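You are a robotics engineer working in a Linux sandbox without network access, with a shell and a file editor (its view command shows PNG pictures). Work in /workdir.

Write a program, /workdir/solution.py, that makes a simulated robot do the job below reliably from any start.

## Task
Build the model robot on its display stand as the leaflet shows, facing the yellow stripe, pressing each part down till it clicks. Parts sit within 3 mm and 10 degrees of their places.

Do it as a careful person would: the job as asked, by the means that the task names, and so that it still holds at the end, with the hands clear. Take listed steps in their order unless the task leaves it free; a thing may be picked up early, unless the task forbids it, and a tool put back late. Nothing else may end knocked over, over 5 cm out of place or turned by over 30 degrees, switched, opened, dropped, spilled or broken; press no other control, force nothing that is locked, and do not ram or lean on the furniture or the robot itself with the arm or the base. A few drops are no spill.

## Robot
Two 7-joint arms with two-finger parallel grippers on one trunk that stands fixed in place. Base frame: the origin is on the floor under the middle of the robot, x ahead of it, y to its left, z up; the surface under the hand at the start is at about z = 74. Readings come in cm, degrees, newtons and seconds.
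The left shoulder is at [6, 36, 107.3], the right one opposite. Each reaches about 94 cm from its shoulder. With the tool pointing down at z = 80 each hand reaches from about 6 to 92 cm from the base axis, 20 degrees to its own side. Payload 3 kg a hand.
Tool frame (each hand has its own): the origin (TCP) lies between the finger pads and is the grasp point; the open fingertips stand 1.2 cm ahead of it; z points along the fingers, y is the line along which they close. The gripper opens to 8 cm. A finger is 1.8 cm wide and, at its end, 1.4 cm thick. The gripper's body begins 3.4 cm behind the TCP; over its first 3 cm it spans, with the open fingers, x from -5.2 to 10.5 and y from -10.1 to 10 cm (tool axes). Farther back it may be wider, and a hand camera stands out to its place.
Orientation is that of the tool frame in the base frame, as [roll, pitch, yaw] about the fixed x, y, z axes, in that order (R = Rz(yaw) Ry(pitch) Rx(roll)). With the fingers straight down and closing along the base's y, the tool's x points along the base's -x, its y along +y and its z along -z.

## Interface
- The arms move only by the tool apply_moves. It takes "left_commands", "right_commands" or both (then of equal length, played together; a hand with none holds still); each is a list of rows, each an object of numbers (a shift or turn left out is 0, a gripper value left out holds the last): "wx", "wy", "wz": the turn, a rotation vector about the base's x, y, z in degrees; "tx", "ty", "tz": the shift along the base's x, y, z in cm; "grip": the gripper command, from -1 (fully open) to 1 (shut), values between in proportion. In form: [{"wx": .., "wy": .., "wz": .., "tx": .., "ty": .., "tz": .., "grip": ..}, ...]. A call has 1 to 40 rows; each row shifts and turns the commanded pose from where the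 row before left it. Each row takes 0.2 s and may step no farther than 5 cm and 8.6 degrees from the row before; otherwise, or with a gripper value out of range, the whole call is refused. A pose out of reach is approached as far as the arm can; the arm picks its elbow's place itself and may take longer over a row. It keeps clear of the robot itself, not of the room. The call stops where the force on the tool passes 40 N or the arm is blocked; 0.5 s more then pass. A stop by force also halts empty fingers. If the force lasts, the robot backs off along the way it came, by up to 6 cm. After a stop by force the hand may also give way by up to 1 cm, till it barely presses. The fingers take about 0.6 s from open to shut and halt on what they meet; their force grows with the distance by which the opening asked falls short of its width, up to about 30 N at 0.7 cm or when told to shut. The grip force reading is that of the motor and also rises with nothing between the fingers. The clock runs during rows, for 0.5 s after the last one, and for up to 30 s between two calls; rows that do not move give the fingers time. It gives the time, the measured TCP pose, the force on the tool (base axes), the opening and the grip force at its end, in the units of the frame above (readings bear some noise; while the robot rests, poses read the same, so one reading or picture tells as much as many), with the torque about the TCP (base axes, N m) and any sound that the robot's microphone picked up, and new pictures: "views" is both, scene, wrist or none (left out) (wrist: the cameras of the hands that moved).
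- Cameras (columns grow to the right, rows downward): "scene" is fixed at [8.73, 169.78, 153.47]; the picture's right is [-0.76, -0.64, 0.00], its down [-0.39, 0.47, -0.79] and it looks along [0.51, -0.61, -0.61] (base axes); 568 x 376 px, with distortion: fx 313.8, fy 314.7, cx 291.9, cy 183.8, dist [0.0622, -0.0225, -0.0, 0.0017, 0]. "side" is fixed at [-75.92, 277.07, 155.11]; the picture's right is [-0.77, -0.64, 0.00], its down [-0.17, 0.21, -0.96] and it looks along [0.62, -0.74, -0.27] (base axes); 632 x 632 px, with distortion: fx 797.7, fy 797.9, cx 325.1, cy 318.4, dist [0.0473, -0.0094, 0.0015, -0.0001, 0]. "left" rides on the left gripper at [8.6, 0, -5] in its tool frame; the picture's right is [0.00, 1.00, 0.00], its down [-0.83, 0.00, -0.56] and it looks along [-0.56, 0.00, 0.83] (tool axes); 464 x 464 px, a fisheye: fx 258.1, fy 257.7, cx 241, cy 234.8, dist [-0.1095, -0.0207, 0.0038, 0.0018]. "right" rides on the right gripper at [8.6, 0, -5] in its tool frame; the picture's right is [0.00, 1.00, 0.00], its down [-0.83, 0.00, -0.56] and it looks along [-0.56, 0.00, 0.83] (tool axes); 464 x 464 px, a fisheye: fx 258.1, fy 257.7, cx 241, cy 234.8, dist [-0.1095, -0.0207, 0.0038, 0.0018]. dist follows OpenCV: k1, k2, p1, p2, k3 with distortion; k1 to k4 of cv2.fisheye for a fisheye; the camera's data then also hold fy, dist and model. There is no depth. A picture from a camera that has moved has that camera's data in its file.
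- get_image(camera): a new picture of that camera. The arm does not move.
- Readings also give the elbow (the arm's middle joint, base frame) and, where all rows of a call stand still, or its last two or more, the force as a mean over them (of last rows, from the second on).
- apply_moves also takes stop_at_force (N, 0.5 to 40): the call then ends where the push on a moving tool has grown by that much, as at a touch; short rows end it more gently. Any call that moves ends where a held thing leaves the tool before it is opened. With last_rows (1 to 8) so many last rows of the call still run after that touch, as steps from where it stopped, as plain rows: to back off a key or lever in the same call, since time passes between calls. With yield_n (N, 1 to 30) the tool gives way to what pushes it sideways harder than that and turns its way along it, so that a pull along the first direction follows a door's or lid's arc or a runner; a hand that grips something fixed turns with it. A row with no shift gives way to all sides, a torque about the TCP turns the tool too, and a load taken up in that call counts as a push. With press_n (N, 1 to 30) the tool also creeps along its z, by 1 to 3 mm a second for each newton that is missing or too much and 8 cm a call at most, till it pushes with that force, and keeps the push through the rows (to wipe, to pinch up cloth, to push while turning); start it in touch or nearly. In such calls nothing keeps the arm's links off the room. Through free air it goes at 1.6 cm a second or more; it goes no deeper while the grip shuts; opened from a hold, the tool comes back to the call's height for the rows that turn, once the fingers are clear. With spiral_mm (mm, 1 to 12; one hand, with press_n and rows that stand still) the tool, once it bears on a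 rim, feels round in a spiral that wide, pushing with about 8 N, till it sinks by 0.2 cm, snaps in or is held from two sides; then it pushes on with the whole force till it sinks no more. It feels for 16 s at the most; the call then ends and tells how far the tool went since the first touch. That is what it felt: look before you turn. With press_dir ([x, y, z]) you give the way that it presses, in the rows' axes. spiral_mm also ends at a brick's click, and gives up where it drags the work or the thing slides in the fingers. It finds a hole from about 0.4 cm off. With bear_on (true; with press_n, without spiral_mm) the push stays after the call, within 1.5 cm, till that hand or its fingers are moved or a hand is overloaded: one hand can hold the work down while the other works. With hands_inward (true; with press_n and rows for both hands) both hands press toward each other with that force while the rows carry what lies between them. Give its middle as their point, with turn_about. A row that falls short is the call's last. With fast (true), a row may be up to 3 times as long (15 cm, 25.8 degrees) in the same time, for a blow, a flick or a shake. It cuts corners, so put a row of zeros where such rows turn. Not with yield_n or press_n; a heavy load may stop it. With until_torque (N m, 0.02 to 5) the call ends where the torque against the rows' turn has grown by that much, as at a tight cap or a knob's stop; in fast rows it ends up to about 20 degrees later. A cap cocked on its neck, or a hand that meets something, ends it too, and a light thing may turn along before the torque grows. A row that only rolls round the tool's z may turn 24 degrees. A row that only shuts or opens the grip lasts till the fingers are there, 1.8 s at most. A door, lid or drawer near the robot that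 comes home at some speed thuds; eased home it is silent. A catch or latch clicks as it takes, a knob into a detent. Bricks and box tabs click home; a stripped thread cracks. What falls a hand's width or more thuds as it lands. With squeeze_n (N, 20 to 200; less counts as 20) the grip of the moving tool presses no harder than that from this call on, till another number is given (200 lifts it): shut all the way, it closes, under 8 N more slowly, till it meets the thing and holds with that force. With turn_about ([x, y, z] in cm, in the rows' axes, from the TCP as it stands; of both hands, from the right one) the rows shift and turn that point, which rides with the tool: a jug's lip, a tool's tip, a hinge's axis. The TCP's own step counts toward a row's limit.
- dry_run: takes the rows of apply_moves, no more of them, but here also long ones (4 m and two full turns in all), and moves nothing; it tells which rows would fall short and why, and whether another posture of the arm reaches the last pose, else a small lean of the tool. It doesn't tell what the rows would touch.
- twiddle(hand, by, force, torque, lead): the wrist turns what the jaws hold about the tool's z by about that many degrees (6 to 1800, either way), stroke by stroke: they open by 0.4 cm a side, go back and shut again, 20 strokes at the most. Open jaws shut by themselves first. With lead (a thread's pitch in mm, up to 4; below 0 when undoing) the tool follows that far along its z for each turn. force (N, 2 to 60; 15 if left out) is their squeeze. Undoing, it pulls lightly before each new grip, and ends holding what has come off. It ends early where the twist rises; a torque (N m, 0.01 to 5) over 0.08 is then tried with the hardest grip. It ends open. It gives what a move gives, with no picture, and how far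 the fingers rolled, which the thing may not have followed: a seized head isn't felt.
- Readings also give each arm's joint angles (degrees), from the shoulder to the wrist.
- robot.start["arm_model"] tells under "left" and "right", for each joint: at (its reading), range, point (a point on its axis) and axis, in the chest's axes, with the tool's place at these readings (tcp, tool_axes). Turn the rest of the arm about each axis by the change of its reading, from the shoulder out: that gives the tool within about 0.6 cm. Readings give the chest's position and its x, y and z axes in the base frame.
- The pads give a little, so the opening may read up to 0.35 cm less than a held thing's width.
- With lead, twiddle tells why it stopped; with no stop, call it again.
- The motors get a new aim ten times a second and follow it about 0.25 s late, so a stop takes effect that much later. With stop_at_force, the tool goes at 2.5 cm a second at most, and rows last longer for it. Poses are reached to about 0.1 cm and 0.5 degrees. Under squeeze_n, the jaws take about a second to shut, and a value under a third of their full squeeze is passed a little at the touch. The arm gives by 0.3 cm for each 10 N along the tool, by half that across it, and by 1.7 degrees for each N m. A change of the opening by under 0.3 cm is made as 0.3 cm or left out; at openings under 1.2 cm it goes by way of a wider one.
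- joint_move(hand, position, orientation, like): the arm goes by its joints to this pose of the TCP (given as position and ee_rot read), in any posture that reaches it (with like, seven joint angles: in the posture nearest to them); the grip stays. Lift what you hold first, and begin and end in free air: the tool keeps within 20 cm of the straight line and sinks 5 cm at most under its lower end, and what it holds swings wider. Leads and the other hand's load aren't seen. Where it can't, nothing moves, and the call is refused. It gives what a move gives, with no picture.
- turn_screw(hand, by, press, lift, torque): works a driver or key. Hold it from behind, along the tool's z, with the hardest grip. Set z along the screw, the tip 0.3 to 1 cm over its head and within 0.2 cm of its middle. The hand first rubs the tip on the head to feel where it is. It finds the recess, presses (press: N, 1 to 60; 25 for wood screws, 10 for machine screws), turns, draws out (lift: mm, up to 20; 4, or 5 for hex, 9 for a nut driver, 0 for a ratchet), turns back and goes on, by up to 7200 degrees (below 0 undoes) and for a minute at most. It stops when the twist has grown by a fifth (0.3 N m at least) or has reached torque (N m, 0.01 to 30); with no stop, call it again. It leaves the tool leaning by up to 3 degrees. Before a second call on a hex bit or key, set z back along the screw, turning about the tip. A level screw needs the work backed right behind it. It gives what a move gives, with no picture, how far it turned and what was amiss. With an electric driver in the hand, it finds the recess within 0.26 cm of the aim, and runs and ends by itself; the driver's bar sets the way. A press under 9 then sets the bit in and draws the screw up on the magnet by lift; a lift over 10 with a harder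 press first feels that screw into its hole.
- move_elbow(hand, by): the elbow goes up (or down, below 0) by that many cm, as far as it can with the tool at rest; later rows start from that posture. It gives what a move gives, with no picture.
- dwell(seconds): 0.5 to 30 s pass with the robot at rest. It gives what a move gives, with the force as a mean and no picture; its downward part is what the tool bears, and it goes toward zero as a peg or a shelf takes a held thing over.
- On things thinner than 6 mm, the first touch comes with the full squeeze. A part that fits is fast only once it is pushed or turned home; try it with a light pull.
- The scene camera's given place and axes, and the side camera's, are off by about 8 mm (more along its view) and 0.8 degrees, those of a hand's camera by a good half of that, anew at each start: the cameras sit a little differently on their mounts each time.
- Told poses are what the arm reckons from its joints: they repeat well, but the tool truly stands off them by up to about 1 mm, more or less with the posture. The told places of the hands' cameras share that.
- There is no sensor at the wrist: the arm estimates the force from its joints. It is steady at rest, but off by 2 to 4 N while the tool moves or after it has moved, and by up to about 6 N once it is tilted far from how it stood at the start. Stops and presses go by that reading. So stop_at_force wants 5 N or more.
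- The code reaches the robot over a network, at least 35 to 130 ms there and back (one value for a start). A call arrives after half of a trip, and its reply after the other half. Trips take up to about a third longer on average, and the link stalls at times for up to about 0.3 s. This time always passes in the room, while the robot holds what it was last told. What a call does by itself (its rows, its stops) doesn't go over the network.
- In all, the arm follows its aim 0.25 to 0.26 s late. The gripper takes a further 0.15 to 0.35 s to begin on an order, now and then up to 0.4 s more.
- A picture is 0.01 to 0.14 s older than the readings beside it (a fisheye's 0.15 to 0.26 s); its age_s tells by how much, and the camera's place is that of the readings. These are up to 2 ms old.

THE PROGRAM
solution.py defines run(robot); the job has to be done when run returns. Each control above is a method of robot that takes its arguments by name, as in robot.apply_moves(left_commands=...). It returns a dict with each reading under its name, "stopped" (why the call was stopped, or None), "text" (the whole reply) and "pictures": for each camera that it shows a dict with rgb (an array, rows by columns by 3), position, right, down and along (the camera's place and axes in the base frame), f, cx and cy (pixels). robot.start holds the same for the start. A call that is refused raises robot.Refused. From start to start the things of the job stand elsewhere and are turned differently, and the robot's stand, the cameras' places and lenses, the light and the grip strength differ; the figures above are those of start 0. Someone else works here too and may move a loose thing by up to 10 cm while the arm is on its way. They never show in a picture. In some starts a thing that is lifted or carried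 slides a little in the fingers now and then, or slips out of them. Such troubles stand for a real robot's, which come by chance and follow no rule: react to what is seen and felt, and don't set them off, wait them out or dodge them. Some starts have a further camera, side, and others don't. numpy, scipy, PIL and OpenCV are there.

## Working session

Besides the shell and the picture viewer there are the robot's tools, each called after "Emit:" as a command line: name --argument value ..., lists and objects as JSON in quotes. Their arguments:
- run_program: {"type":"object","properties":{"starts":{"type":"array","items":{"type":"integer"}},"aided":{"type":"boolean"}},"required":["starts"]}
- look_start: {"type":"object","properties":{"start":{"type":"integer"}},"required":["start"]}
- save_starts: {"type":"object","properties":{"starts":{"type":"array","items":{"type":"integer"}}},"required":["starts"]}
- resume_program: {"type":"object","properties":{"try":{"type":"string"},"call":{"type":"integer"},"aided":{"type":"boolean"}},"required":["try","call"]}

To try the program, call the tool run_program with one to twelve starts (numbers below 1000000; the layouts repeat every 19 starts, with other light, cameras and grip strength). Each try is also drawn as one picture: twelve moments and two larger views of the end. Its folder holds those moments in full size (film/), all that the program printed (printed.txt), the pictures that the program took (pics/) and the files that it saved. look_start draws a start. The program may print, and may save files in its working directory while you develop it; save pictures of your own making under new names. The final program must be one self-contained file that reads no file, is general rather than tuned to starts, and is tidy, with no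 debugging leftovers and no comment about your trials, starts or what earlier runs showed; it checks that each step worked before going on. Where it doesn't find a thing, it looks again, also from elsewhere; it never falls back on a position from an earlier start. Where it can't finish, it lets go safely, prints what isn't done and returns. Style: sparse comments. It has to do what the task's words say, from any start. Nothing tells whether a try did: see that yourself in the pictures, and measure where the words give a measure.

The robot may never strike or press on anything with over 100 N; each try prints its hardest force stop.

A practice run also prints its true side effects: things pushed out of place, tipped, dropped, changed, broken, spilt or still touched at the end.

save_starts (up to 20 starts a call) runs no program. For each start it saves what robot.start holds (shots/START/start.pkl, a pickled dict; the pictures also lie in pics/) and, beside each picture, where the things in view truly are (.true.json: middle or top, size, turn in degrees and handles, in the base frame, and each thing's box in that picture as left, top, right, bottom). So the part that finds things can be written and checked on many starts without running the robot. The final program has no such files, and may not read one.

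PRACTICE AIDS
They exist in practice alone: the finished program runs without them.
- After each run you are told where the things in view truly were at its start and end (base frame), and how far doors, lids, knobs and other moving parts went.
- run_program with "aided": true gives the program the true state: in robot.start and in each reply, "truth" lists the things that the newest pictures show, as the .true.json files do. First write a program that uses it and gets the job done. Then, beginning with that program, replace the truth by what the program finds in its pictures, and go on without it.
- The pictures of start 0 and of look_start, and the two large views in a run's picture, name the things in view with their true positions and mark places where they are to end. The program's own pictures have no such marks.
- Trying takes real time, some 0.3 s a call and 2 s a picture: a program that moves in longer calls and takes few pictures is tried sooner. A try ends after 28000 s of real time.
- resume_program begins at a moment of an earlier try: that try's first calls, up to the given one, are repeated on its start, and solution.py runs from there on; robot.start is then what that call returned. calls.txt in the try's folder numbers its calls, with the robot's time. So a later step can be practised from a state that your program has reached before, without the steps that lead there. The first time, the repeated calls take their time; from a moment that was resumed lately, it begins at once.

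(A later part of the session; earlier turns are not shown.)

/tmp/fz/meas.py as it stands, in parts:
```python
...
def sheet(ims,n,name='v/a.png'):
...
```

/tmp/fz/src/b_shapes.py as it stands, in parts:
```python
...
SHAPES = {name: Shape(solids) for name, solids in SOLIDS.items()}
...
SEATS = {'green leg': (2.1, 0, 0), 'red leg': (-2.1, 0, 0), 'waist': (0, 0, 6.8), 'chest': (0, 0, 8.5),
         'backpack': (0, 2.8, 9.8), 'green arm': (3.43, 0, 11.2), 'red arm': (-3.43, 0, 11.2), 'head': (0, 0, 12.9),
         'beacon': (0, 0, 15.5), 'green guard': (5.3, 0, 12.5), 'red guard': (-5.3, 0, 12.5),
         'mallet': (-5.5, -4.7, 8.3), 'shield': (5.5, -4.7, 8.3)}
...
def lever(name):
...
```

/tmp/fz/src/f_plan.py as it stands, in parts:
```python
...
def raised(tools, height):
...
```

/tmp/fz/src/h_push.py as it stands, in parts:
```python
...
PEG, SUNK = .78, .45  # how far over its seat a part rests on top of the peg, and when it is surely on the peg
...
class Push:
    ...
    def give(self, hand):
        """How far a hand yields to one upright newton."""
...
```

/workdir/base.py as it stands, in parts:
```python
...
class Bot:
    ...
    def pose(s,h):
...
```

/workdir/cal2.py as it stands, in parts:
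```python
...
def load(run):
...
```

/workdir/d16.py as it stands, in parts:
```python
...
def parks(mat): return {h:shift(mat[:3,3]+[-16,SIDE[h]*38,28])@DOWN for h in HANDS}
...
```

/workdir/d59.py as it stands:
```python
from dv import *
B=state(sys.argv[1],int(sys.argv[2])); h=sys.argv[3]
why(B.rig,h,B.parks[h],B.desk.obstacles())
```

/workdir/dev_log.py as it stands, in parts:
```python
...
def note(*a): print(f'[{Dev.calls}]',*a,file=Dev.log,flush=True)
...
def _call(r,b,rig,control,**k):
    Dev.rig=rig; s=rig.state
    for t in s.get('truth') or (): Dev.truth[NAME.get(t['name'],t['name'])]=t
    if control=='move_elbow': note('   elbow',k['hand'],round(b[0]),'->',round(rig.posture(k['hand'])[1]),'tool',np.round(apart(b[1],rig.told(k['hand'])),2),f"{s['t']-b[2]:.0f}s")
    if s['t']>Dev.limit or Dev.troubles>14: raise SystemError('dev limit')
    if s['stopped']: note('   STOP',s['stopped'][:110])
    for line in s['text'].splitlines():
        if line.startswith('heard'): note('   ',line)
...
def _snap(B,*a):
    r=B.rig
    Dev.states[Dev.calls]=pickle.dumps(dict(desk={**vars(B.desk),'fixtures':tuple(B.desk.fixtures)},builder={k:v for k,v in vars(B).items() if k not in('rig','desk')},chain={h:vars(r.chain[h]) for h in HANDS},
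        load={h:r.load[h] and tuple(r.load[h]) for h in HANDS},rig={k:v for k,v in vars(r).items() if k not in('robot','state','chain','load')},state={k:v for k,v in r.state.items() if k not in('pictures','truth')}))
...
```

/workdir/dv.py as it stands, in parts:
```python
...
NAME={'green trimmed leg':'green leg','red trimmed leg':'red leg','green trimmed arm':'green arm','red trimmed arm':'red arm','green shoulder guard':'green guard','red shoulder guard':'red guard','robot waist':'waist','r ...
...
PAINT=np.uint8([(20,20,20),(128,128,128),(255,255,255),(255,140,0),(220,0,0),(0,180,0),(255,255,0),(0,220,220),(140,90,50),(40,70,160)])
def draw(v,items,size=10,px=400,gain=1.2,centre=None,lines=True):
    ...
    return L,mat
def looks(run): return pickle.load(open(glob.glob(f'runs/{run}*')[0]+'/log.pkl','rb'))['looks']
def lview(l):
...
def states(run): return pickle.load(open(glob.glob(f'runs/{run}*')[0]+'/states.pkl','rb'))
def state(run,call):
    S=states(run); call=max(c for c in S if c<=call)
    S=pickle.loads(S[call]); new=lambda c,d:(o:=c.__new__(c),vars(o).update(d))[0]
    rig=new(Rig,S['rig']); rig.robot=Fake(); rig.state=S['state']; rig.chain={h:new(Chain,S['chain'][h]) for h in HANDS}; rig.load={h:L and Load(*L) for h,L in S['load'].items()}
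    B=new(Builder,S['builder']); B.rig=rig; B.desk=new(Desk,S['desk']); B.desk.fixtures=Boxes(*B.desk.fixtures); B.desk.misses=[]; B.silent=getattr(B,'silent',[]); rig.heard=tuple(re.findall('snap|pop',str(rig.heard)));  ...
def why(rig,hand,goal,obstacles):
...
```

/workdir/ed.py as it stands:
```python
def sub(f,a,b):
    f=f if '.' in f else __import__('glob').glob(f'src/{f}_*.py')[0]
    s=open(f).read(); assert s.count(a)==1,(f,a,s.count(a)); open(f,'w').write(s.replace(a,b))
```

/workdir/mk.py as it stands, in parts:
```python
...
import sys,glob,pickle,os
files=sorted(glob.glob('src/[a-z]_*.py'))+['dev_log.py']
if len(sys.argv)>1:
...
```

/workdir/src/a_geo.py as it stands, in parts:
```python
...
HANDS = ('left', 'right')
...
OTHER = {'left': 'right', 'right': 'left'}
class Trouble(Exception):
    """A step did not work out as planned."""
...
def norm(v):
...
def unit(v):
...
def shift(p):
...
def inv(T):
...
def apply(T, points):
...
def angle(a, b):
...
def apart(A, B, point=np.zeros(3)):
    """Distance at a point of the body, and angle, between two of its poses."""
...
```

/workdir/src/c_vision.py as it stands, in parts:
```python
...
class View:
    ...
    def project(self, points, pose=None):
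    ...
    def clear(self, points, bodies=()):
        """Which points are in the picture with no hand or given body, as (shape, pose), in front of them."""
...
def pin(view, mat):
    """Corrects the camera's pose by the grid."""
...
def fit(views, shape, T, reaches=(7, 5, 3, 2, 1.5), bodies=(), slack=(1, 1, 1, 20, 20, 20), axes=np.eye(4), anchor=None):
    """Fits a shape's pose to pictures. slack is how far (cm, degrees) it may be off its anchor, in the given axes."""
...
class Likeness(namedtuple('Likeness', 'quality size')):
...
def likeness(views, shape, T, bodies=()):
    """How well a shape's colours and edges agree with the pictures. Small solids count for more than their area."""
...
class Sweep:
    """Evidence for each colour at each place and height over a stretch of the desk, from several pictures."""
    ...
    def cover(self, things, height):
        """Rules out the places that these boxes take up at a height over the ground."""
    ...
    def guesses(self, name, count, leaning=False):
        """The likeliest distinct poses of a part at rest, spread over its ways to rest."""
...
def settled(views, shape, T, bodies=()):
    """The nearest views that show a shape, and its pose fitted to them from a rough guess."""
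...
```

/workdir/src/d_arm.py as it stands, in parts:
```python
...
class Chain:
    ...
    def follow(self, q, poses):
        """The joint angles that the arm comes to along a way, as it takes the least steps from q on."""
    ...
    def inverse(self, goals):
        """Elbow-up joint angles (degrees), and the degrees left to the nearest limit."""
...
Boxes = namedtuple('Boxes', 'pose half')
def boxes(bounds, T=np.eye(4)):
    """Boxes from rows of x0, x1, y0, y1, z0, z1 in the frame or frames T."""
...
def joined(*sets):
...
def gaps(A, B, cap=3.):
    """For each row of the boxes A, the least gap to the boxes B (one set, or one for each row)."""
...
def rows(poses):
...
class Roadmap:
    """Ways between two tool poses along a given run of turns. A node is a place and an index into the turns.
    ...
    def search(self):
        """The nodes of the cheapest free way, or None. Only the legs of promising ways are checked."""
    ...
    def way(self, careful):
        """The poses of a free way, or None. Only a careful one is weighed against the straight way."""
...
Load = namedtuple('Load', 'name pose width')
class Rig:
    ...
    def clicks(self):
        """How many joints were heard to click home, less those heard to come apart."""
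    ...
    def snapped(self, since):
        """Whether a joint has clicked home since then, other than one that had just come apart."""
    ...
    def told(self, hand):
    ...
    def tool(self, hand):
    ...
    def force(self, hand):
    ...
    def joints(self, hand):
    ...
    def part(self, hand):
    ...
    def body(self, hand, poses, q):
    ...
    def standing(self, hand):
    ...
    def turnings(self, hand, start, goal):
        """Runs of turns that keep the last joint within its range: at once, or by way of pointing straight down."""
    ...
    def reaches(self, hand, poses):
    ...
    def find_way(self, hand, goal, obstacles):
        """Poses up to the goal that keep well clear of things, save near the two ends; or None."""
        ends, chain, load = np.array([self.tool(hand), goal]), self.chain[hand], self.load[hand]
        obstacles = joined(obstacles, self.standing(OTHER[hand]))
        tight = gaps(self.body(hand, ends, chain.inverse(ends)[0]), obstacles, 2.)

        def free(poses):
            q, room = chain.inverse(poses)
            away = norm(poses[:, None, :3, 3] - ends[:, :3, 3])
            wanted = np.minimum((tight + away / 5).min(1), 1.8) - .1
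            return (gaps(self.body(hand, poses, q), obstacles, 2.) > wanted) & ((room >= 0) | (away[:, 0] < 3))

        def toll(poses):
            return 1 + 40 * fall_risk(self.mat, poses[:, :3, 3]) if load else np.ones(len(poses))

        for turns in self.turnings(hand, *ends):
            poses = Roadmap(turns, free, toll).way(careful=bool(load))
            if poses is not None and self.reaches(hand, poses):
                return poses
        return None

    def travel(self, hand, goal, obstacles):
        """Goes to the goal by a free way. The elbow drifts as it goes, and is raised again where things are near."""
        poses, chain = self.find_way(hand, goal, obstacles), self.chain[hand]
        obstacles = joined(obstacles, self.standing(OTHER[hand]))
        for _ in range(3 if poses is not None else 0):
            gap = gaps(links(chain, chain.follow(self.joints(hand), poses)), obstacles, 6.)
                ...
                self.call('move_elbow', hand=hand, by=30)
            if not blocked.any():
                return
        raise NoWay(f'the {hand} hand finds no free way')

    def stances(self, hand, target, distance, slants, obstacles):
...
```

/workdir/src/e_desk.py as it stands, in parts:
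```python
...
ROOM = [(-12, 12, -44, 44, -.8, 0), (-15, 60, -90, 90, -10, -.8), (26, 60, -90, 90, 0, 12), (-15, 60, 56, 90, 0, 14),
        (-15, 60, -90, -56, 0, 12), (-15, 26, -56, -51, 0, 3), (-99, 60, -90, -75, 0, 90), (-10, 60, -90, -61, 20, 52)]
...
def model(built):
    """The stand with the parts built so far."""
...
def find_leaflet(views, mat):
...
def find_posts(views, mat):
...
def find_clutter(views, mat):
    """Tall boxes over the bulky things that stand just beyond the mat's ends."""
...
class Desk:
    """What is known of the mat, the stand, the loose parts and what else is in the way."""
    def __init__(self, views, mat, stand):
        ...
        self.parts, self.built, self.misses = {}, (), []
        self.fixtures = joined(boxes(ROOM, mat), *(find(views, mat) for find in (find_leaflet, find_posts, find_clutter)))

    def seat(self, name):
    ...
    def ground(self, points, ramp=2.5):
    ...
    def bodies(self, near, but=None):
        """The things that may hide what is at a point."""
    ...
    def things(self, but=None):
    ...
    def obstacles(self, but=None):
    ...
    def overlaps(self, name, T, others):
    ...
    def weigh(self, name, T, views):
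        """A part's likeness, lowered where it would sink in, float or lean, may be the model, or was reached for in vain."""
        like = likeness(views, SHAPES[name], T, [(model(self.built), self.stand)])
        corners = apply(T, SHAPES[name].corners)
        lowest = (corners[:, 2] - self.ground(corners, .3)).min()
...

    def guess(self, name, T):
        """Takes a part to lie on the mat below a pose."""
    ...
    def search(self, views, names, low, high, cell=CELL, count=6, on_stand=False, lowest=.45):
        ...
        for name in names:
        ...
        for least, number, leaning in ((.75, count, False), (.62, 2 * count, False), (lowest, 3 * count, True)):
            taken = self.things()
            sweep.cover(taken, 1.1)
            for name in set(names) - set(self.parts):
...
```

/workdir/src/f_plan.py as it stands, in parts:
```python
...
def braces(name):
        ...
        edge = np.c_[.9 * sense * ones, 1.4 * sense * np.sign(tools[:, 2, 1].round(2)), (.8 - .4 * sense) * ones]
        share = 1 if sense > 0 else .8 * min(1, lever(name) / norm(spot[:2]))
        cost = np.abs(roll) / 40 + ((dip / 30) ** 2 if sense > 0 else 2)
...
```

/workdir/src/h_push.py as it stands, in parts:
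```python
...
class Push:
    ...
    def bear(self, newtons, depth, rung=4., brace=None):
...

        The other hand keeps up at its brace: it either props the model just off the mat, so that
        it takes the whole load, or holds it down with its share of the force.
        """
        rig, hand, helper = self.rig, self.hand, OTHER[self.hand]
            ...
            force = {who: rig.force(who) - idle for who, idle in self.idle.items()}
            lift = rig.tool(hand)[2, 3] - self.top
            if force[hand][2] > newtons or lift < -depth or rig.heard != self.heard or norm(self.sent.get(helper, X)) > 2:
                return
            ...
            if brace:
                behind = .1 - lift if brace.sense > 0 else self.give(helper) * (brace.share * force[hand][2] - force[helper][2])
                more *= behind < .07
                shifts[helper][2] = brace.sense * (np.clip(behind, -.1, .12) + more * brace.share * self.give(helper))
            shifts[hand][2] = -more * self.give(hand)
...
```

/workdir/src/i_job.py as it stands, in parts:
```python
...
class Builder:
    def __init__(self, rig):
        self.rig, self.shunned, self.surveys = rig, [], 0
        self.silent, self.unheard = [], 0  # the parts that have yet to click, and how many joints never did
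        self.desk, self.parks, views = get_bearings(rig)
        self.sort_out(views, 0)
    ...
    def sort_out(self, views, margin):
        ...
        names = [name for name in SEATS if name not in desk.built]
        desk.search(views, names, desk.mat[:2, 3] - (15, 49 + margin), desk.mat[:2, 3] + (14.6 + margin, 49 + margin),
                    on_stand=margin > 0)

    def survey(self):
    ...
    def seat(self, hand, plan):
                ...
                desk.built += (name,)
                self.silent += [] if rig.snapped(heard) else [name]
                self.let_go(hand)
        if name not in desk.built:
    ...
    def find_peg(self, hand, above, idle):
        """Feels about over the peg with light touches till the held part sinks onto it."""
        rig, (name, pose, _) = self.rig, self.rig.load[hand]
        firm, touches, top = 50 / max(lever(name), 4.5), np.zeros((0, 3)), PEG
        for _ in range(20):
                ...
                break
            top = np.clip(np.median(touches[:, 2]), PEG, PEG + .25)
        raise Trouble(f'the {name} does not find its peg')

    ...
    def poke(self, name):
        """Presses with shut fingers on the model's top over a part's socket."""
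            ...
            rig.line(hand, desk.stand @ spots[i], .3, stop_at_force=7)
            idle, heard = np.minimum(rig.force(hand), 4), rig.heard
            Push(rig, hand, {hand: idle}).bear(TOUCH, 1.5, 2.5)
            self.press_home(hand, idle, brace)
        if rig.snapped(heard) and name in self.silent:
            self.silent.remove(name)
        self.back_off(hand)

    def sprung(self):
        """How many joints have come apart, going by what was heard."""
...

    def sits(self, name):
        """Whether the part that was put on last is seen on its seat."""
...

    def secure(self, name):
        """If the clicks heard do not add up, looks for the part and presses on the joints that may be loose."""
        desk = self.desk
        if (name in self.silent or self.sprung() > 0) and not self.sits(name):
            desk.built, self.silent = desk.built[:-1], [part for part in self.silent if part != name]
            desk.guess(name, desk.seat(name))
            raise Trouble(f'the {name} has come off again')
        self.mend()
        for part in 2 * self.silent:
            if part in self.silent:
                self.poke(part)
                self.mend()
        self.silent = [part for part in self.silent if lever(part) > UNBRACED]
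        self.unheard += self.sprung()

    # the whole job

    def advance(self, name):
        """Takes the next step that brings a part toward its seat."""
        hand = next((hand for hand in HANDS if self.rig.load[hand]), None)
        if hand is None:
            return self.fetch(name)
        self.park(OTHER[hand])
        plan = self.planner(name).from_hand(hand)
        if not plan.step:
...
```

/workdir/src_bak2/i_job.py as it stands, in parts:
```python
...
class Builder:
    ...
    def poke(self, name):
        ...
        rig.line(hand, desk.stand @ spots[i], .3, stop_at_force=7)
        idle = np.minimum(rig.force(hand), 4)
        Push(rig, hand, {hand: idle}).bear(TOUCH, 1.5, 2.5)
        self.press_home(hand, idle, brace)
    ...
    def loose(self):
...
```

```bash
cd /workdir && export OMP_NUM_THREADS=1 && cat > d61.py <<'E'
# d61.py RUNGLOB : at each seat, first touch height and entry offset vs. what free fits of the last picture say
from dv import *
for f in sorted(glob.glob(f'runs/{sys.argv[1]}*/trace.txt')):
    run=f.split('/')[1]; L=None; rows=[]; cur=None
    for l in open(f):
        if m:=re.search(r'inspect (\w+) \[(\d+)\]',l): cur=[int(m[2]),[]]; rows.append(cur)
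        if (m:=re.search(r'bear ([4-9]) at \[(.*?)\]',l)) and cur: cur[1].append([float(x) for x in m[2].split()])
        if 'poke' in l or 'bear 32' in l: cur=None
    for n,t in rows:
        if not t or abs(t[0][2]-.8)<float(sys.argv[2]) or t[0][2]<.6: continue
        L=L or looks(run); l=L[n]; v=lview(l); name,P=l['held']; sh=SHAPES[name]; bodies=[(model(l['built']),l['stand'])]; tool=l['tools'][l['hand']]; S=inv(l['stand'])
        print(run,n,name,'first',t[0],'last',t[-1],len(t),'like',round(likeness([v],sh,P,bodies).quality,2),'ray',(S[:3,:3]@unit(P[:3,3]-v.eye)))
        dz=t[0][2]-.82
        for tag,T in (('free',fit([v],sh,P,(9,6,4,3,2,1.5),bodies,(.15,.2,.3,4,12,4),tool)),('sunk',fit([v],sh,raised(P,-dz),(9,6,4,3,2,1.5),bodies,(.15,.2,.3,4,12,4),tool)),('held',fit([v],sh,raised(P,-dz),(12,9,6,4,3,2,1.5),bodies,(.4,.2,.01,2,12,2),tool))):
            print('    ',tag,S[:3,:3]@(T-P)[:3,3],round(apart(T,P)[1],1),round(likeness([v],sh,T,bodies).quality,2))
E
python3 d61.py '02[12]' .2
```

```text
022_start95 78 red arm first [-0.05, 0.06, 1.13] last [0.01, 0.01, 0.41] 7 like 0.77 ray [-0.38 -0.04 -0.92]
     free [-0.01 -0.01 -0.03] 0.1 0.76
     sunk [-0.09 -0.01 -0.24] 0.9 0.79
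     held [-0.16 -0.01 -0.45] 1.7 0.76
022_start95 139 shield first [0.09, 0.02, 1.22] last [-0.29, 0.03, 0.59] 12 like 0.84 ray [ 0.7   0.13 -0.7 ]
     free [-0.03  0.   -0.12] 5.8 0.9
     sunk [ 0.11  0.01 -0.32] 3.8 0.92
     held [ 0.18  0.01 -0.4 ] 2.9 0.94
```

```bash
cd /workdir && ./tr.sh 022_start109 'SHIELD' | cut -c1-150 | uniq -f1 | head -20; head -1 runs/022_start110/trace.txt; ./tr.sh 022_start110 'BEACON' | cut -c1-150 | uniq -f1 | head -60
```

```text
[891] SHIELD t 1484 cpu 257 
[901] search [126, 127] shield missing [] best .66 off {'shield': 23.2} 15s 
[907] STOP row 7 (right hand): the force on the tool changed by as much as was asked; the commanded pose now l 
[908] TROUBLE the right hand did not get hold of the shield [.44, .41, .73] 
[915] search [129, 130] shield missing [] best .72 off {'shield': 25.0} 14s 
[915] TROUBLE no grasp reaches the shield [.56, .26, .33] 
[922] search [131, 132] shield missing [] best .66 off {'shield': 27.5} 14s 
[922] TROUBLE no grasp reaches the shield [.25, .43, .42] 
[929] search [133, 134] shield missing [] best .68 off {'shield': 30.1} 5s 
[939] TROUBLE the right hand did not get hold of the shield [.26, .41, .69] 
[946] search [136, 137] shield missing [] best .69 off {'shield': 31.8} 5s 
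[946] TROUBLE no grasp reaches the shield [.37, .49, .27] 
[950] elbow right 28 -> 20 tool [.02 .] 1s 
[954] search [138, 139] shield missing ['shield'] best .66 off {} 14s 
[954] search [138, 139] shield missing [] best .76 off {'shield': 35.2} 8s 
[961] elbow right 20 -> 20 tool [.01 .] 1s 
[962] search [140, 141] shield missing [] best .77 off {'shield': 38.4} 14s 
[962] TROUBLE no grasp reaches the shield [.59, .53, .14] 
[966] elbow right 28 -> 18 tool [.01 .1] 1s 
[970] search [142, 143] shield missing ['shield'] best .7 off {} 13s 
[49]   search [1, 2, 3, 4, 5, 6, 7, 8, 9, 10, 11, 12, 13, 14] 13 missing ['beacon'] best 1.11 off {} 33s
[739] BEACON t 1286 cpu 211 
[739] survey 
[764] search [123, 124, 125, 126, 127, 128] 5 missing ['beacon'] best 1.2 off {} 20s 
[764] survey 
[788] search [129, 130, 131, 132, 133, 134] 5 missing ['beacon'] best 1.12 off {} 22s 
[788] survey 
[812] search [135, 136, 137, 138, 139, 140] 5 missing ['beacon', 'mallet'] best 1.12 off {} 30s 
[812] survey 
[836] search [141, 142, 143, 144, 145, 146] 5 missing ['beacon'] best 1.13 off {} 17s 
[836] survey 
[860] search [147, 148, 149, 150, 151, 152] 5 missing ['beacon'] best 1.15 off {} 17s 
[860] survey 
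[885] search [153, 154, 155, 156, 157, 158] 5 missing ['mallet'] best 1.12 off {'beacon': 39.3} 28s 
[892] search [159, 160] beacon missing ['beacon'] best .32 off {} 4s 
[892] search [159, 160] beacon missing ['beacon'] best .4 off {} 6s 
[892] survey 
[917] search [161, 162, 163, 164, 165, 166] 5 missing ['beacon'] best 1.18 off {'shield': .4} 20s 
[917] TROUBLE the beacon is nowhere to be seen [.58, .66, .24] 
```

```bash
cd /workdir && export OMP_NUM_THREADS=1 && grep -n "search" runs/022_start109/trace.txt | grep -n "shield" | head -4 | cut -c1-160; cat > d62.py <<'E'
from dv import *
ims=[]
L=looks('022_start110'); B=state('022_start110',739)
for n in (123,126,129,132,135,138):
    v=lview(L[n]); c=np.array([44.4,-10.3,75.]); print(n,v.eye,angle(v.eye-c,Z).round(),v.clear(c[None]),v.project(c))
    if n in(126,132,138): ims.append(draw(v,[],24,330,centre=c))
print(B.desk.mat[:3,3])
L=looks('022_start109')
for n in map(int,sys.argv[1:]):
    l=L[n]; v=lview(l); ims.append(draw(v,[(SHAPES['shield'],l['parts']['shield'])],24,330))
sheet(ims,4)
E
python3 d62.py 126 128
```

```text
1:1:[49]   search [1, 2, 3, 4, 5, 6, 7, 8, 9, 10, 11, 12, 13, 14] 13 missing [] best 1.12 off {'shield': 16.6} 35s
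9:126:[510]   search [80, 81] shield missing [] best 0.71 off {'shield': 21.5} 7s
16:218:[901]   search [126, 127] shield missing [] best 0.66 off {'shield': 23.2} 15s
17:221:[915]   search [129, 130] shield missing [] best 0.72 off {'shield': 25.0} 14s
123 [44.09 12.91 96.68] 47.0 [ True] [ 43.23 135.98]
126 [44.65 -3.17 96.93] 18.0 [ True] [159.42  90.3 ]
129 [ 48.14  19.96 101.7 ] 49.0 [False] [ 38.32 115.45]
132 [ 48.72 -10.26 102.12] 9.0 [ True] [239.63  52.98]
135 [ 54.05  13.02 100.92] 44.0 [False] [65.1  68.41]
138 [ 54.72  -3.19 100.96] 26.0 [ True] [174.93  18.62]
[58.5   5.01 74.8 ]
```

View /workdir/v/a.png

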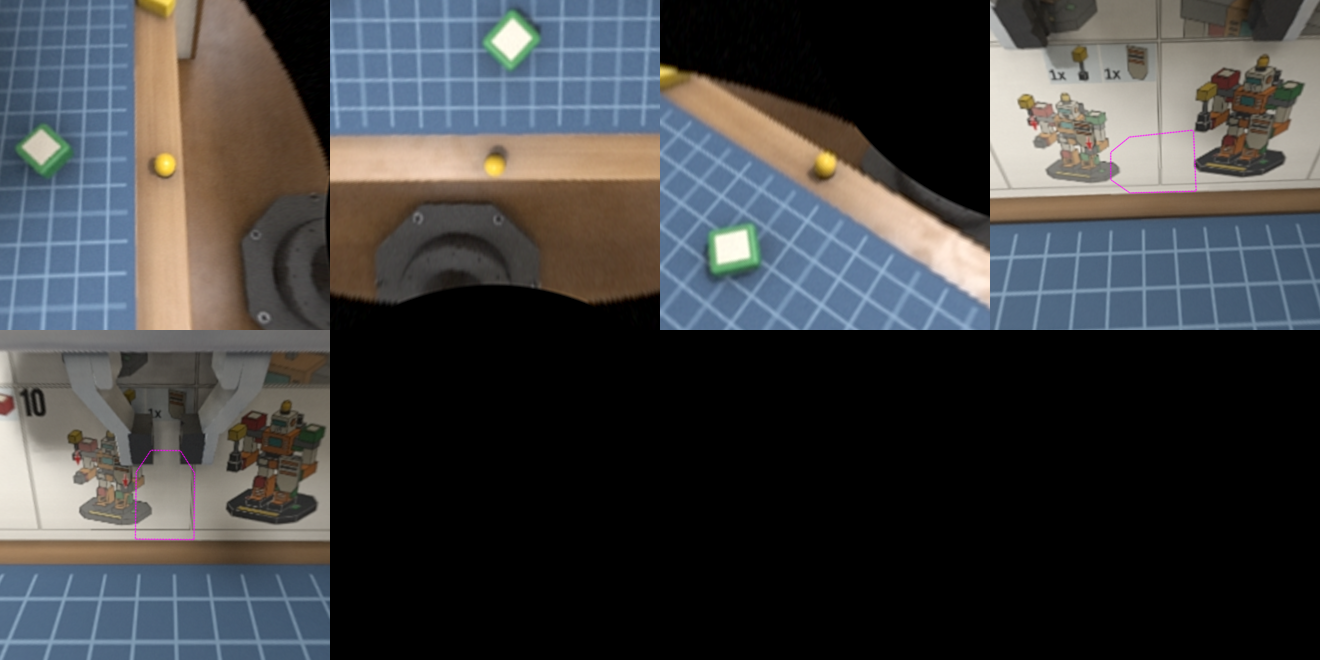

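```bash
cd /workdir && export OMP_NUM_THREADS=1 && cat >> dv.py <<'E'
def first(run):
    L=looks(run); B=state(run,min(states(run))); L=[l for l in L[1:] if l['stand'] is None]; V=[lview(l) for l in L]
    for v,l in zip(V,L): v.pose=B.rig.base[l['hand']]@v.told@B.rig.fix[l['hand']]; pin(v,B.desk.mat)
    tr={}
    for l in L: tr.update({NAME.get(t['name'],t['name']):t for t in l['truth'] or ()})
    return V,B,tr
def classes(v):
    import copy; w=copy.copy(v); w.rgb=np.tensordot(v.percent/100.,PAINT,(0,0)).astype(np.float32); return w
E
cat > d62.py <<'E'
from dv import *
ims=[]
for run,name in (('022_start109','shield'),('022_start110','beacon')):
    V,B,tr=first(run); c=np.array(tr[name]['centre']); d=B.desk; print(tr[name]['centre'],[tr[k]['centre'] for k in tr if 'leaflet' in k],d.mat[:3,3],d.fixtures.pose[8][:3,3])
    S=Sweep(V,c[:2]-3,c[:2]+3,d.ground); G=S.guesses(name,6); print(len(G))
    for T in G:
        seeing,T=settled(V,SHAPES[name],T); print(apply(T,SHAPES[name].middle)-c,T[2,:3],len(seeing),likeness(seeing,SHAPES[name],T),d.weigh(name,T,seeing).quality)
    if name in d.parts:
        seeing,T=settled(V,SHAPES[name],d.parts[name]); print('phantom',apply(T,SHAPES[name].middle),d.weigh(name,T,seeing))
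    for v in sorted([v for v in V if v.clear(c[None])[0]],key=lambda v:norm(v.eye-c))[:2]:
        ims+=[draw(v,[],10,330,centre=c),draw(classes(v),[],10,330,centre=c)]
sheet(ims,4)
E
python3 d62.py
```

```text
[55.0, -45.9, 75.9] [[77.0, -30.3, 87.3]] [53.48 -5.02 74.8 ] [ 79.82 -31.    85.99]
6
[-0.19 -0.03  0.53] [-0.06 -0.71 -0.7 ] 3 Likeness(quality=np.float64(0.16776201958543105), size=np.float64(3.807856748044039)) 0.13776201958543105
[ 0.09 -0.03  0.  ] [0.01 1.   0.01] 3 Likeness(quality=np.float64(0.4633425037032068), size=np.float64(5.645065657452518)) 0.4333425037032068
[ 0.16 -0.17 -0.29] [ 0.16 -0.79  0.6 ] 3 Likeness(quality=np.float64(0.2856548599032144), size=np.float64(4.194721010809216)) 0.1422230388617854
[-0.12  0.44 -0.17] [ 0.61 -0.73  0.31] 3 Likeness(quality=np.float64(0.1624628097577973), size=np.float64(4.590957949354237)) 0.09609273873696983
[-0.41 -0.05  0.28] [-0.16 -0.71 -0.69] 3 Likeness(quality=np.float64(0.20582420584059885), size=np.float64(3.9213203191570263)) 0.07384685229258078
[-0.34  0.38  0.1 ] [-0.86 -0.51 -0.09] 3 Likeness(quality=np.float64(0.2233042969095584), size=np.float64(4.389021022565661)) 0.10650745100858558
phantom [ 68.06 -35.61  76.1 ] Likeness(quality=np.float64(0.5129068578066415), size=np.float64(4.511730650825295))
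[44.4, -10.3, 75.0] [[82.9, -18.0, 87.3]] [58.5   5.01 74.8 ] [ 85.62 -15.29  85.99]
1
[ 0.07 -0.03 -0.  ] [-0.01 -0.04  1.  ] 3 Likeness(quality=np.float64(0.43260904696543834), size=np.float64(2.168598717263196)) 0.43260904696543834
```

View /workdir/v/a.png

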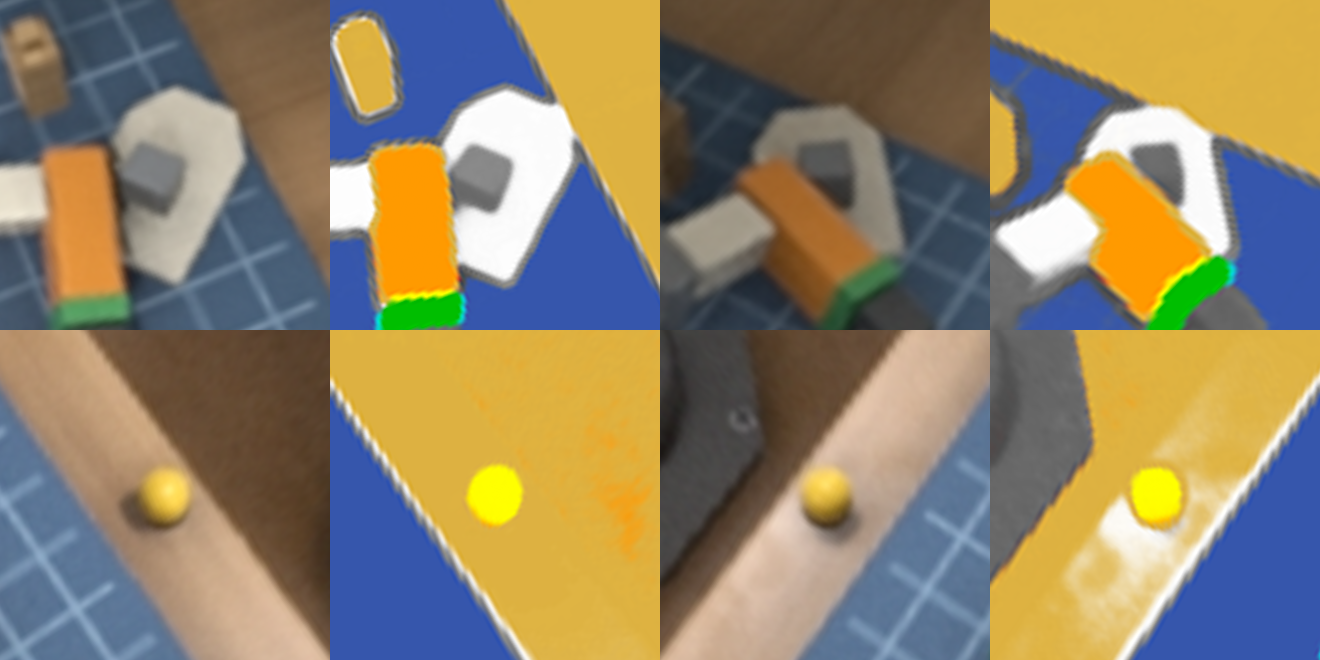

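```bash
cd /workdir && export OMP_NUM_THREADS=1 && python3 - <<'E'
from ed import sub
# travel
sub('d','''            if not blocked.any():
                return
        raise NoWay''','''            if not blocked.any():
                return
            poses = np.concatenate([self.tool(hand)[None], poses[last:]])
        raise NoWay''')
sub('d','''        def free(poses):
            q, room = chain.inverse(poses)
            away = norm(poses[:, None, :3, 3] - ends[:, :3, 3])
            wanted = np.minimum((tight + away / 5).min(1), 1.8) - .1
''','''        def free(poses):
            q, room = chain.inverse(poses)
            away = norm(poses[:, None, :3, 3] - ends[:, :3, 3])
            wanted = np.minimum((np.minimum(tight, margin) + np.maximum(away - zone, 0) / 5).min(1), 1.8) - .1
''')
sub('d','''        for turns in self.turnings(hand, *ends):
            poses = Roadmap(turns, free, toll).way(careful=bool(load))
            if poses is not None and self.reaches(hand, poses):
                return poses
''','''        for margin, zone in ((2, 0), (.9, 8), (.3, 15)):
            for turns in self.turnings(hand, *ends):
                poses = Roadmap(turns, free, toll).way(careful=bool(load))
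                if poses is not None and self.reaches(hand, poses):
                    return poses
''')
# braces by force
sub('f',"share = 1 if sense > 0 else .8 * min(1, lever(name) / norm(spot[:2]))","share = (.9 if sense > 0 else .8) * min(1, lever(name) / norm(spot[:2]))")
sub('h','''        The other hand keeps up at its brace: it either props the model just off the mat, so that
        it takes the whole load, or holds it down with its share of the force.
''','''        The other hand keeps up at its brace with its share of the force.
''')
sub('h','''                behind = .1 - lift if brace.sense > 0 else self.give(helper) * (brace.share * force[hand][2] - force[helper][2])
                more *= behind < .07
''','''                behind = self.give(helper) * (brace.share * force[hand][2] + brace.sense * force[helper][2])
                more *= behind < .06
''')
sub('h','''            lift = rig.tool(hand)[2, 3] - self.top
            if force[hand][2] > newtons or lift < -depth or''','''            sunk = self.top - rig.tool(hand)[2, 3]
            if force[hand][2] > newtons or sunk > depth or''')
# mending
sub('i','''        self.silent, self.unheard = [], 0  # the parts that have yet to click, and how many joints never did
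''','''        self.doubts, self.pops = {}, 0  # how much each joint is suspected of being loose; how many came apart
''')
sub('i','''                self.silent += [] if rig.snapped(heard) else [name]
''','''                self.doubts = {**dict.fromkeys(self.doubts, .4), name: .3 if rig.snapped(heard) else 1}
''')
sub('i','''            idle, heard = np.minimum(rig.force(hand), 4), rig.heard
''','''            idle = np.minimum(rig.force(hand), 4)
''')
sub('i','''        if rig.snapped(heard) and name in self.silent:
            self.silent.remove(name)
''','')
s=open('src/i_job.py').read()
a=s.index('    def sprung(self)'); b=s.index('    def sits(self'); s=s[:a]+s[b:]
a=s.index('    def secure(self'); b=s.index('    # the whole job')
s=s[:a]+'''    def secure(self, name):
        """If the clicks heard do not add up, looks for the part and presses on the joints that may be loose."""
        rig, desk, doubts = self.rig, self.desk, self.doubts
        if rig.clicks() < len(desk.built) and not self.sits(name):
            desk.built = desk.built[:-1]
            del doubts[name]
            desk.guess(name, desk.seat(name))
            raise Trouble(f'the {name} has come off again')
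        for _ in range(12):
            if rig.heard.count('pop') > self.pops:
                self.pops = rig.heard.count('pop')
                for joint, doubt in (('green arm', .2), ('red arm', .2), (name, .7), ('waist', 2)):
                    if joint in desk.built:
                        doubts[joint] = max(doubts.get(joint, 0), doubt)
            if rig.clicks() >= len(desk.built):
                doubts.clear()
            if max(doubts.values(), default=0) < .15:
                return
            joint = max(doubts, key=doubts.get)
            doubts[joint] *= .8
            self.poke(joint)
            doubts[joint] *= .4

'''+s[b:]
open('src/i_job.py','w').write(s)
# probing with a wrong height
sub('i','''        rig, (name, pose, _) = self.rig, self.rig.load[hand]
        firm,''','''        rig, (name, pose, width) = self.rig, self.rig.load[hand]
        firm,''')
sub('i','''            top = np.clip(np.median(touches[:, 2]), PEG, PEG + .25)
''','''            if len(touches) == 3 and touches[:, 2].min() > PEG + .25:
                # The part hangs lower than it seemed, so it is also farther along the camera's line of sight.
                sight = unit(rig.part(hand)[:3, 3] - (rig.tool(hand) @ rig.mount[hand])[:3, 3])
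                error = (touches[:, 2].min() - PEG) * np.r_[.7 * sight[:2], -1]
                rig.load[hand] = Load(name, inv(rig.tool(hand)) @ shift(error) @ rig.part(hand), width)
                touches += error @ self.desk.stand[:3, :3]
            top = np.clip(np.median(touches[:, 2]), PEG, PEG + .25)
''')
# search
sub('e','''        self.fixtures = joined(boxes(ROOM, mat), *(find(views, mat) for find in (find_leaflet, find_posts, find_clutter)))
''','''        self.leaflet = find_leaflet(views, mat)
        self.fixtures = joined(boxes(ROOM, mat), self.leaflet, find_posts(views, mat), find_clutter(views, mat))
''')
sub('e','''        like = likeness(views, SHAPES[name], T, [(model(self.built), self.stand)])
        corners''','''        bodies = self.bodies(T[:3, 3])
        like = likeness(views, SHAPES[name], T, bodies[:1])
        if .25 < like.quality < .75 and len(bodies) > 1:
            like = like._replace(quality=(like.quality + likeness(views, SHAPES[name], T, bodies).quality) / 2)
        corners''')
sub('e','''            taken = self.things()
''','''            taken = joined(self.things(), self.leaflet)
''')
sub('i','''        desk.search(views, names, desk.mat[:2, 3] - (15, 49 + margin), desk.mat[:2, 3] + (14.6 + margin, 49 + margin),
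                    on_stand=margin > 0)''','''        desk.search(views, names, desk.mat[:2, 3] - (16.5, 49 + margin), desk.mat[:2, 3] + (14.6 + margin, 49 + margin),
                    on_stand=margin > 0, lowest=.3)''')
sub('dv.py',"B.silent=getattr(B,'silent',[]);","B.doubts=getattr(B,'doubts',{}); B.pops=getattr(B,'pops',0); B.desk.leaflet=Boxes(*(a[8:9] for a in B.desk.fixtures));")
sub('dev_log.py',"B.silent=getattr(B,'silent',[]);","B.doubts=getattr(B,'doubts',{}); B.pops=getattr(B,'pops',0); B.desk.leaflet=Boxes(*(a[8:9] for a in B.desk.fixtures));")
sub('dev_log.py',"'fixtures':tuple(B.desk.fixtures)}","'fixtures':tuple(B.desk.fixtures),'leaflet':None}")
s=open('dev_log.py').read(); import re
s=re.sub(r"            if not hasattr\(B,'unheard'\).*\n","",s); open('dev_log.py','w').write(s)
sub('dev_log.py',"note('   STOP',s['stopped'][:110])","note('   STOP',s['stopped'].split(';')[0][11:90],[rig.force(h).round() for h in HANDS if h+'_commands' in k])")
E
cat > d63.py <<'E'
# colour / edge split of likeness for located parts
from dv import *
import c_vision
for run in sys.argv[1:]:
    L=looks(run); out=[]
    for l in open(glob.glob(f'runs/{run}*')[0]+'/trace.txt'):
        if m:=re.search(r"search \[(\d+), (\d+)\] (.*) missing \[\] .*: ([\d.]+)}",l):
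            a,b,name,off=int(m[1]),int(m[2]),m[3],float(m[4])
            if b+1>=len(L) or name not in L[b+1]['parts']: continue
            V=[lview(L[a]),lview(L[b])]; T=L[b+1]['parts'][name]; q=likeness(V,SHAPES[name],T).quality
            for v in V: v.evidence=lambda c,p:np.zeros(len(p))
            e=likeness(V,SHAPES[name],T).quality; out.append(f"{name.split()[-1][:4]}{'!' if off>1 else ''} {q-e:.2f}+{e:.2f}".replace('0.','.'))
    print(run,' '.join(out))
E
python3 d63.py 022_start109 022_start112 022_start111 022_start106 020_start49 020_start59
```

```text
022_start109 leg .34+.44 leg .43+.45 wais .42+.54 ches .35+.52 back .44+.50 arm .32+.47 arm .42+.50 shie! .50+.21 head .30+.58 beac .35+.55 beac .37+.60 guar .50+.60 guar .50+.75 mall .43+.49 shie! .47+.18 shie! .39+.25 shie! .40+.26 shie! .48+.20 shie! .44+.25 shie! .39+.25 shie! .49+.27 shie! .25+.29 shie! .46+.25 shie! .30+.28 shie! .34+.32 shie! .52+.26 shie! .44+.22
022_start112 leg .29+.41 leg .31+.42 leg .32+.51 leg .30+.48 wais .44+.52 ches .34+.53 back .42+.48 arm .42+.49 arm .39+.53 arm .42+.52 arm .43+.56 head .30+.62 head .33+.50 head .30+.55 beac .41+.58 guar .52+.64 guar .50+.74 mall .45+.54 shie .44+.63 shie .45+.57
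022_start111 leg .42+.52 leg .40+.50 wais .42+.60 ches .36+.56 back .45+.50 arm .43+.57 arm .45+.57 head .36+.63 beac .42+.63 guar .53+.70 guar .50+.75 mall .43+.44 shie .47+.72 shie .48+.66
022_start106 leg .35+.53 leg .18+.22 leg .35+.52 leg .34+.28 wais .39+.42 ches .33+.51 back .43+.42Traceback (most recent call last):
  File "/workdir/d63.py", line 5, in <module>
    L=looks(run); out=[]
  File "/workdir/dv.py", line 34, in looks
    def looks(run): return pickle.load(open(glob.glob(f'runs/{run}*')[0]+'/log.pkl','rb'))['looks']
                                       ~~~~^^^^^^^^^^^^^^^^^^^^^^^^^^^^^^^^^^^^^^^^^^^^^^
FileNotFoundError: [Errno 2] No such file or directory: 'runs/020_start49/log.pkl'
```

```bash
cd /workdir && export OMP_NUM_THREADS=1 && python3 - <<'E'
from ed import sub
sub('c',"namedtuple('Likeness', 'quality size')","namedtuple('Likeness', 'quality edges size')")
sub('c',"/ size / 3 + edges / length, size)","/ size / 3 + edges / length, edges / length, size)")
sub('e','''            like = like._replace(quality=(like.quality + likeness(views, SHAPES[name], T, bodies).quality) / 2)
''','''            like = Likeness(*np.mean([like, likeness(views, SHAPES[name], T, bodies)], 0))
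''')
sub('e',"quality=like.quality - doubt)","quality=min(like.quality, 2 * like.edges) - doubt)")
sub('i','''    def survey(self):
        self.surveys += 1
        views = []
''','''    def survey(self, views):
        """Adds pictures of the whole desk to the given ones, and looks anew for all loose parts."""
        self.surveys += 1
''')
sub('i','''        desk = self.desk
        for attempt in range(7):
            if attempt == 4:
                desk.misses = []
            if name not in desk.parts:
                self.survey()
            if name in desk.parts:
                target = apply(desk.parts[name], SHAPES[name].middle)
''','''        desk, views = self.desk, []
        for attempt in range(10):
            if attempt == 6:
                desk.misses = []
            if name not in desk.parts or len(desk.misses) % 3 == 2:
                self.survey(list(views))
            if name in desk.parts:
                T = desk.parts[name]
                target = apply(T, SHAPES[name].middle)
''')
sub('i','''                desk.search(views, [name], target[:2] - 12, target[:2] + 12, on_stand=True, lowest=.38)
''','''                desk.misses += [T] if attempt else []
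                desk.search(views, [name], target[:2] - 12, target[:2] + 12, on_stand=True, lowest=.55)
''')
E
cat > d64.py <<'E'
# d64.py RUN... : redo the first search, compare with truth
from dv import *
for run in sys.argv[1:]:
    V,B,tr=first(run); d=B.desk=Desk(V,B.desk.mat,B.desk.stand); t=time.time(); B.sort_out(V,0); out={}
    for n in SEATS:
        if n not in d.parts: out[n]=None; continue
        T=d.parts.pop(n); off=norm(apply(T,SHAPES[n].middle)-tr[n]['centre']); q=d.weigh(n,T,settled(V,SHAPES[n],T)[0]).quality; d.parts[n]=T
        if off>.4 or q<.6: out[n]=(round(float(off),1),round(float(q),2))
    print(run,round(time.time()-t),out,'foot',apply(inv(d.mat),apply(d.leaflet.pose[0],-d.leaflet.half[0]))[0].round(1),d.leaflet.half[0][1].round(),flush=True)
E
python3 d64.py 022_start{109,110,95,98,99,101} & python3 d64.py 022_start{102,105,106,108,111,112}; wait
```

```text
022_start102 31 {'waist': (0.2, 0.51), 'head': (0.5, 0.78)} foot 14.9 27.0
022_start109 39 {'red leg': (0.1, 0.53), 'shield': (16.6, 0.5)} foot 13.9 24.0
022_start105 22 {'head': (0.5, 0.62)} foot 14.5 24.0
022_start110 35 {'red leg': (0.1, 0.55), 'beacon': (0.1, 0.43)} foot 14.7 27.0
022_start106 28 {'red leg': (0.9, 0.51)} foot 14.9 27.0
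022_start95 22 {'head': (0.6, 0.88)} foot 14.9 22.0
022_start108 28 {'waist': (0.1, 0.59)} foot 14.9 27.0
022_start98 18 {} foot 14.8 27.0
022_start111 16 {} foot 14.9 27.0
022_start99 19 {} foot 14.9 27.0
022_start112 20 {} foot 14.7 27.0
022_start101 31 {'red arm': (0.0, 0.57), 'head': (0.5, 1.05)} foot 14.9 27.0
```

```bash
cd /workdir && export OMP_NUM_THREADS=1 && cat > d62.py <<'E'
from dv import *
name='shield'
V,B,tr=first('022_start109'); c=np.array(tr[name]['centre']); d=B.desk; ph=d.parts.pop(name)
S=Sweep(V,c[:2]-3,c[:2]+3,d.ground); 
for T in S.guesses(name,2)+[ph]:
    seeing,T=settled(V,SHAPES[name],T); print(apply(T,SHAPES[name].middle)-c,T[2,:3],np.array(likeness(seeing,SHAPES[name],T)),np.array(d.weigh(name,T,seeing)),d.overlaps(name,T,d.things()),gaps(boxes(SHAPES[name].bounds,T[None]),d.leaflet))
S=Sweep(V,d.mat[:2,3]-(16.5,49),d.mat[:2,3]+(14.6,49),d.ground); S.cover(d.things(),1.1)
print([apply(inv(d.mat)@T,SHAPES[name].middle)[:2].round().tolist() for T in S.guesses(name,18)],apply(inv(d.mat),c))
E
python3 d62.py
```

```text
[-0.19 -0.03  0.53] [-0.06 -0.71 -0.7 ] [0.17 0.15 3.81] [0.14 0.15 3.81] False [3.]
[ 0.09 -0.03  0.  ] [0.01 1.   0.01] [0.46 0.47 5.65] [0.7  0.58 5.05] False [3.]
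[13.06 10.29  0.2 ] [-0.52  0.85  0.1 ] [0.64 0.31 4.51] [0.5  0.31 4.51] False [-1.64]
[[14.0, -25.0], [14.0, -6.0], [14.0, -15.0], [13.0, -28.0], [14.0, -13.0], [12.0, -30.0], [14.0, -17.0], [14.0, -23.0], [14.0, -25.0], [14.0, -15.0], [14.0, -7.0], [12.0, -33.0], [14.0, -35.0], [14.0, 14.0], [14.0, -15.0], [14.0, -22.0], [12.0, -28.0], [12.0, -29.0]] [  1.48 -40.88   1.1 ]
```

```bash
cd /workdir && export OMP_NUM_THREADS=1 && python3 - <<'E'
from ed import sub
sub('c','''        self.within = ((self.places[:, :2] >= low) & (self.places[:, :2] <= high)).all(1)

    def cover(self, things, height):
        """Rules out the places that these boxes take up at a height over the ground."""
        for T, half in zip(*things):
            i = np.flatnonzero(self.within & (norm(self.places - T[:3, 3]) < norm(half) + 1))
            self.within[i[(np.abs(apply(inv(T), self.places[i] + height * Z)) < half).all(1)]] = False
''','''        self.trust = np.float32(((self.places[:, :2] >= low) & (self.places[:, :2] <= high)).all(1))

    def cover(self, things, height, trust=0):
        """Rules out, or trusts less, the places that these boxes take up at a height over the ground."""
        for T, half in zip(*things):
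            i = np.flatnonzero(norm(self.places - T[:3, 3]) < norm(half) + 1)
            self.trust[i[(np.abs(apply(inv(T), self.places[i] + height * Z)) < half).all(1)]] *= trust
''')
sub('c',"np.flatnonzero(self.within & ndimage","np.flatnonzero(self.trust * ndimage")
sub('c',"@ weights[::4]\n","@ weights[::4] * self.trust[cells]\n")
sub('c',"flat[index + best[:, None]] @ weights\n","flat[index + best[:, None]] @ weights * self.trust[best]\n")
sub('e','''        if not on_stand:
''','''        sweep.cover(self.leaflet._replace(half=self.leaflet.half + 2.5), 1, .5)
        if not on_stand:
''')
sub('e','''        ups = [(rest''','''        doubt += .15 * np.clip(-.3 - gaps(boxes(SHAPES[name].bounds, T[None]), self.leaflet)[0], 0, 2)
        ups = [(rest''')
sub('e',"taken = joined(self.things(), self.leaflet)","taken = self.things()")
E
python3 d64.py 022_start{109,110,95} & (python3 d59.py 022_start105 316 left | head -0; cat > d65.py <<'E'
from dv import *
for run,c,h in (('105',316,'left'),('106',505,'left'),('111',904,'left'),('98',397,'right')):
    B=state('022_start'+run,c); t=time.time(); P=B.rig.find_way(h,B.parks[h],B.desk.obstacles()); r=B.rig
    print(run,round(time.time()-t),P is not None and gaps(r.body(h,P,r.chain[h].follow(r.joints(h),P)),joined(B.desk.obstacles(),r.standing(OTHER[h]))).round(1))
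E
python3 d65.py); wait
```

```text
105 2 [1.7 1.2 0.8 1.4 1.7 2.1 2.9 3.  3.  3.  3.  3.  3.  3.  3.  3.  3.  3.  3.  3.  3. ]
106 3 [1.6 1.3 1.2 1.9 2.6 2.7 3.  3.  3.  3.  3.  3.  3.  3.  3.  3.  3.  3.  3. ]
111 3 [1.2 1.1 1.  1.3 0.9 0.9 0.9 1.6 2.3 3.  3.  3.  3.  3.  3.  3.  3.  3.  3.  3.  3.  3.  3.  3. ]
98 4 [1.7 1.7 3.  3.  2.8 2.2 1.8 2.6 3.  3.  3.  3.  3.  3.  3.  3.  3.  3.  3.  3.  3.  3.  3.  3.  3.  3.  3.  3.  3. ]
022_start109 29 {'red leg': (0.1, 0.53)} foot 13.9 24.0
022_start110 34 {'red leg': (0.1, 0.55), 'beacon': (0.1, 0.43)} foot 14.7 27.0
022_start95 22 {'head': (0.6, 0.88)} foot 14.9 22.0Exception ignored on flushing sys.stdout:
BrokenPipeError: [Errno 32] Broken pipe
```

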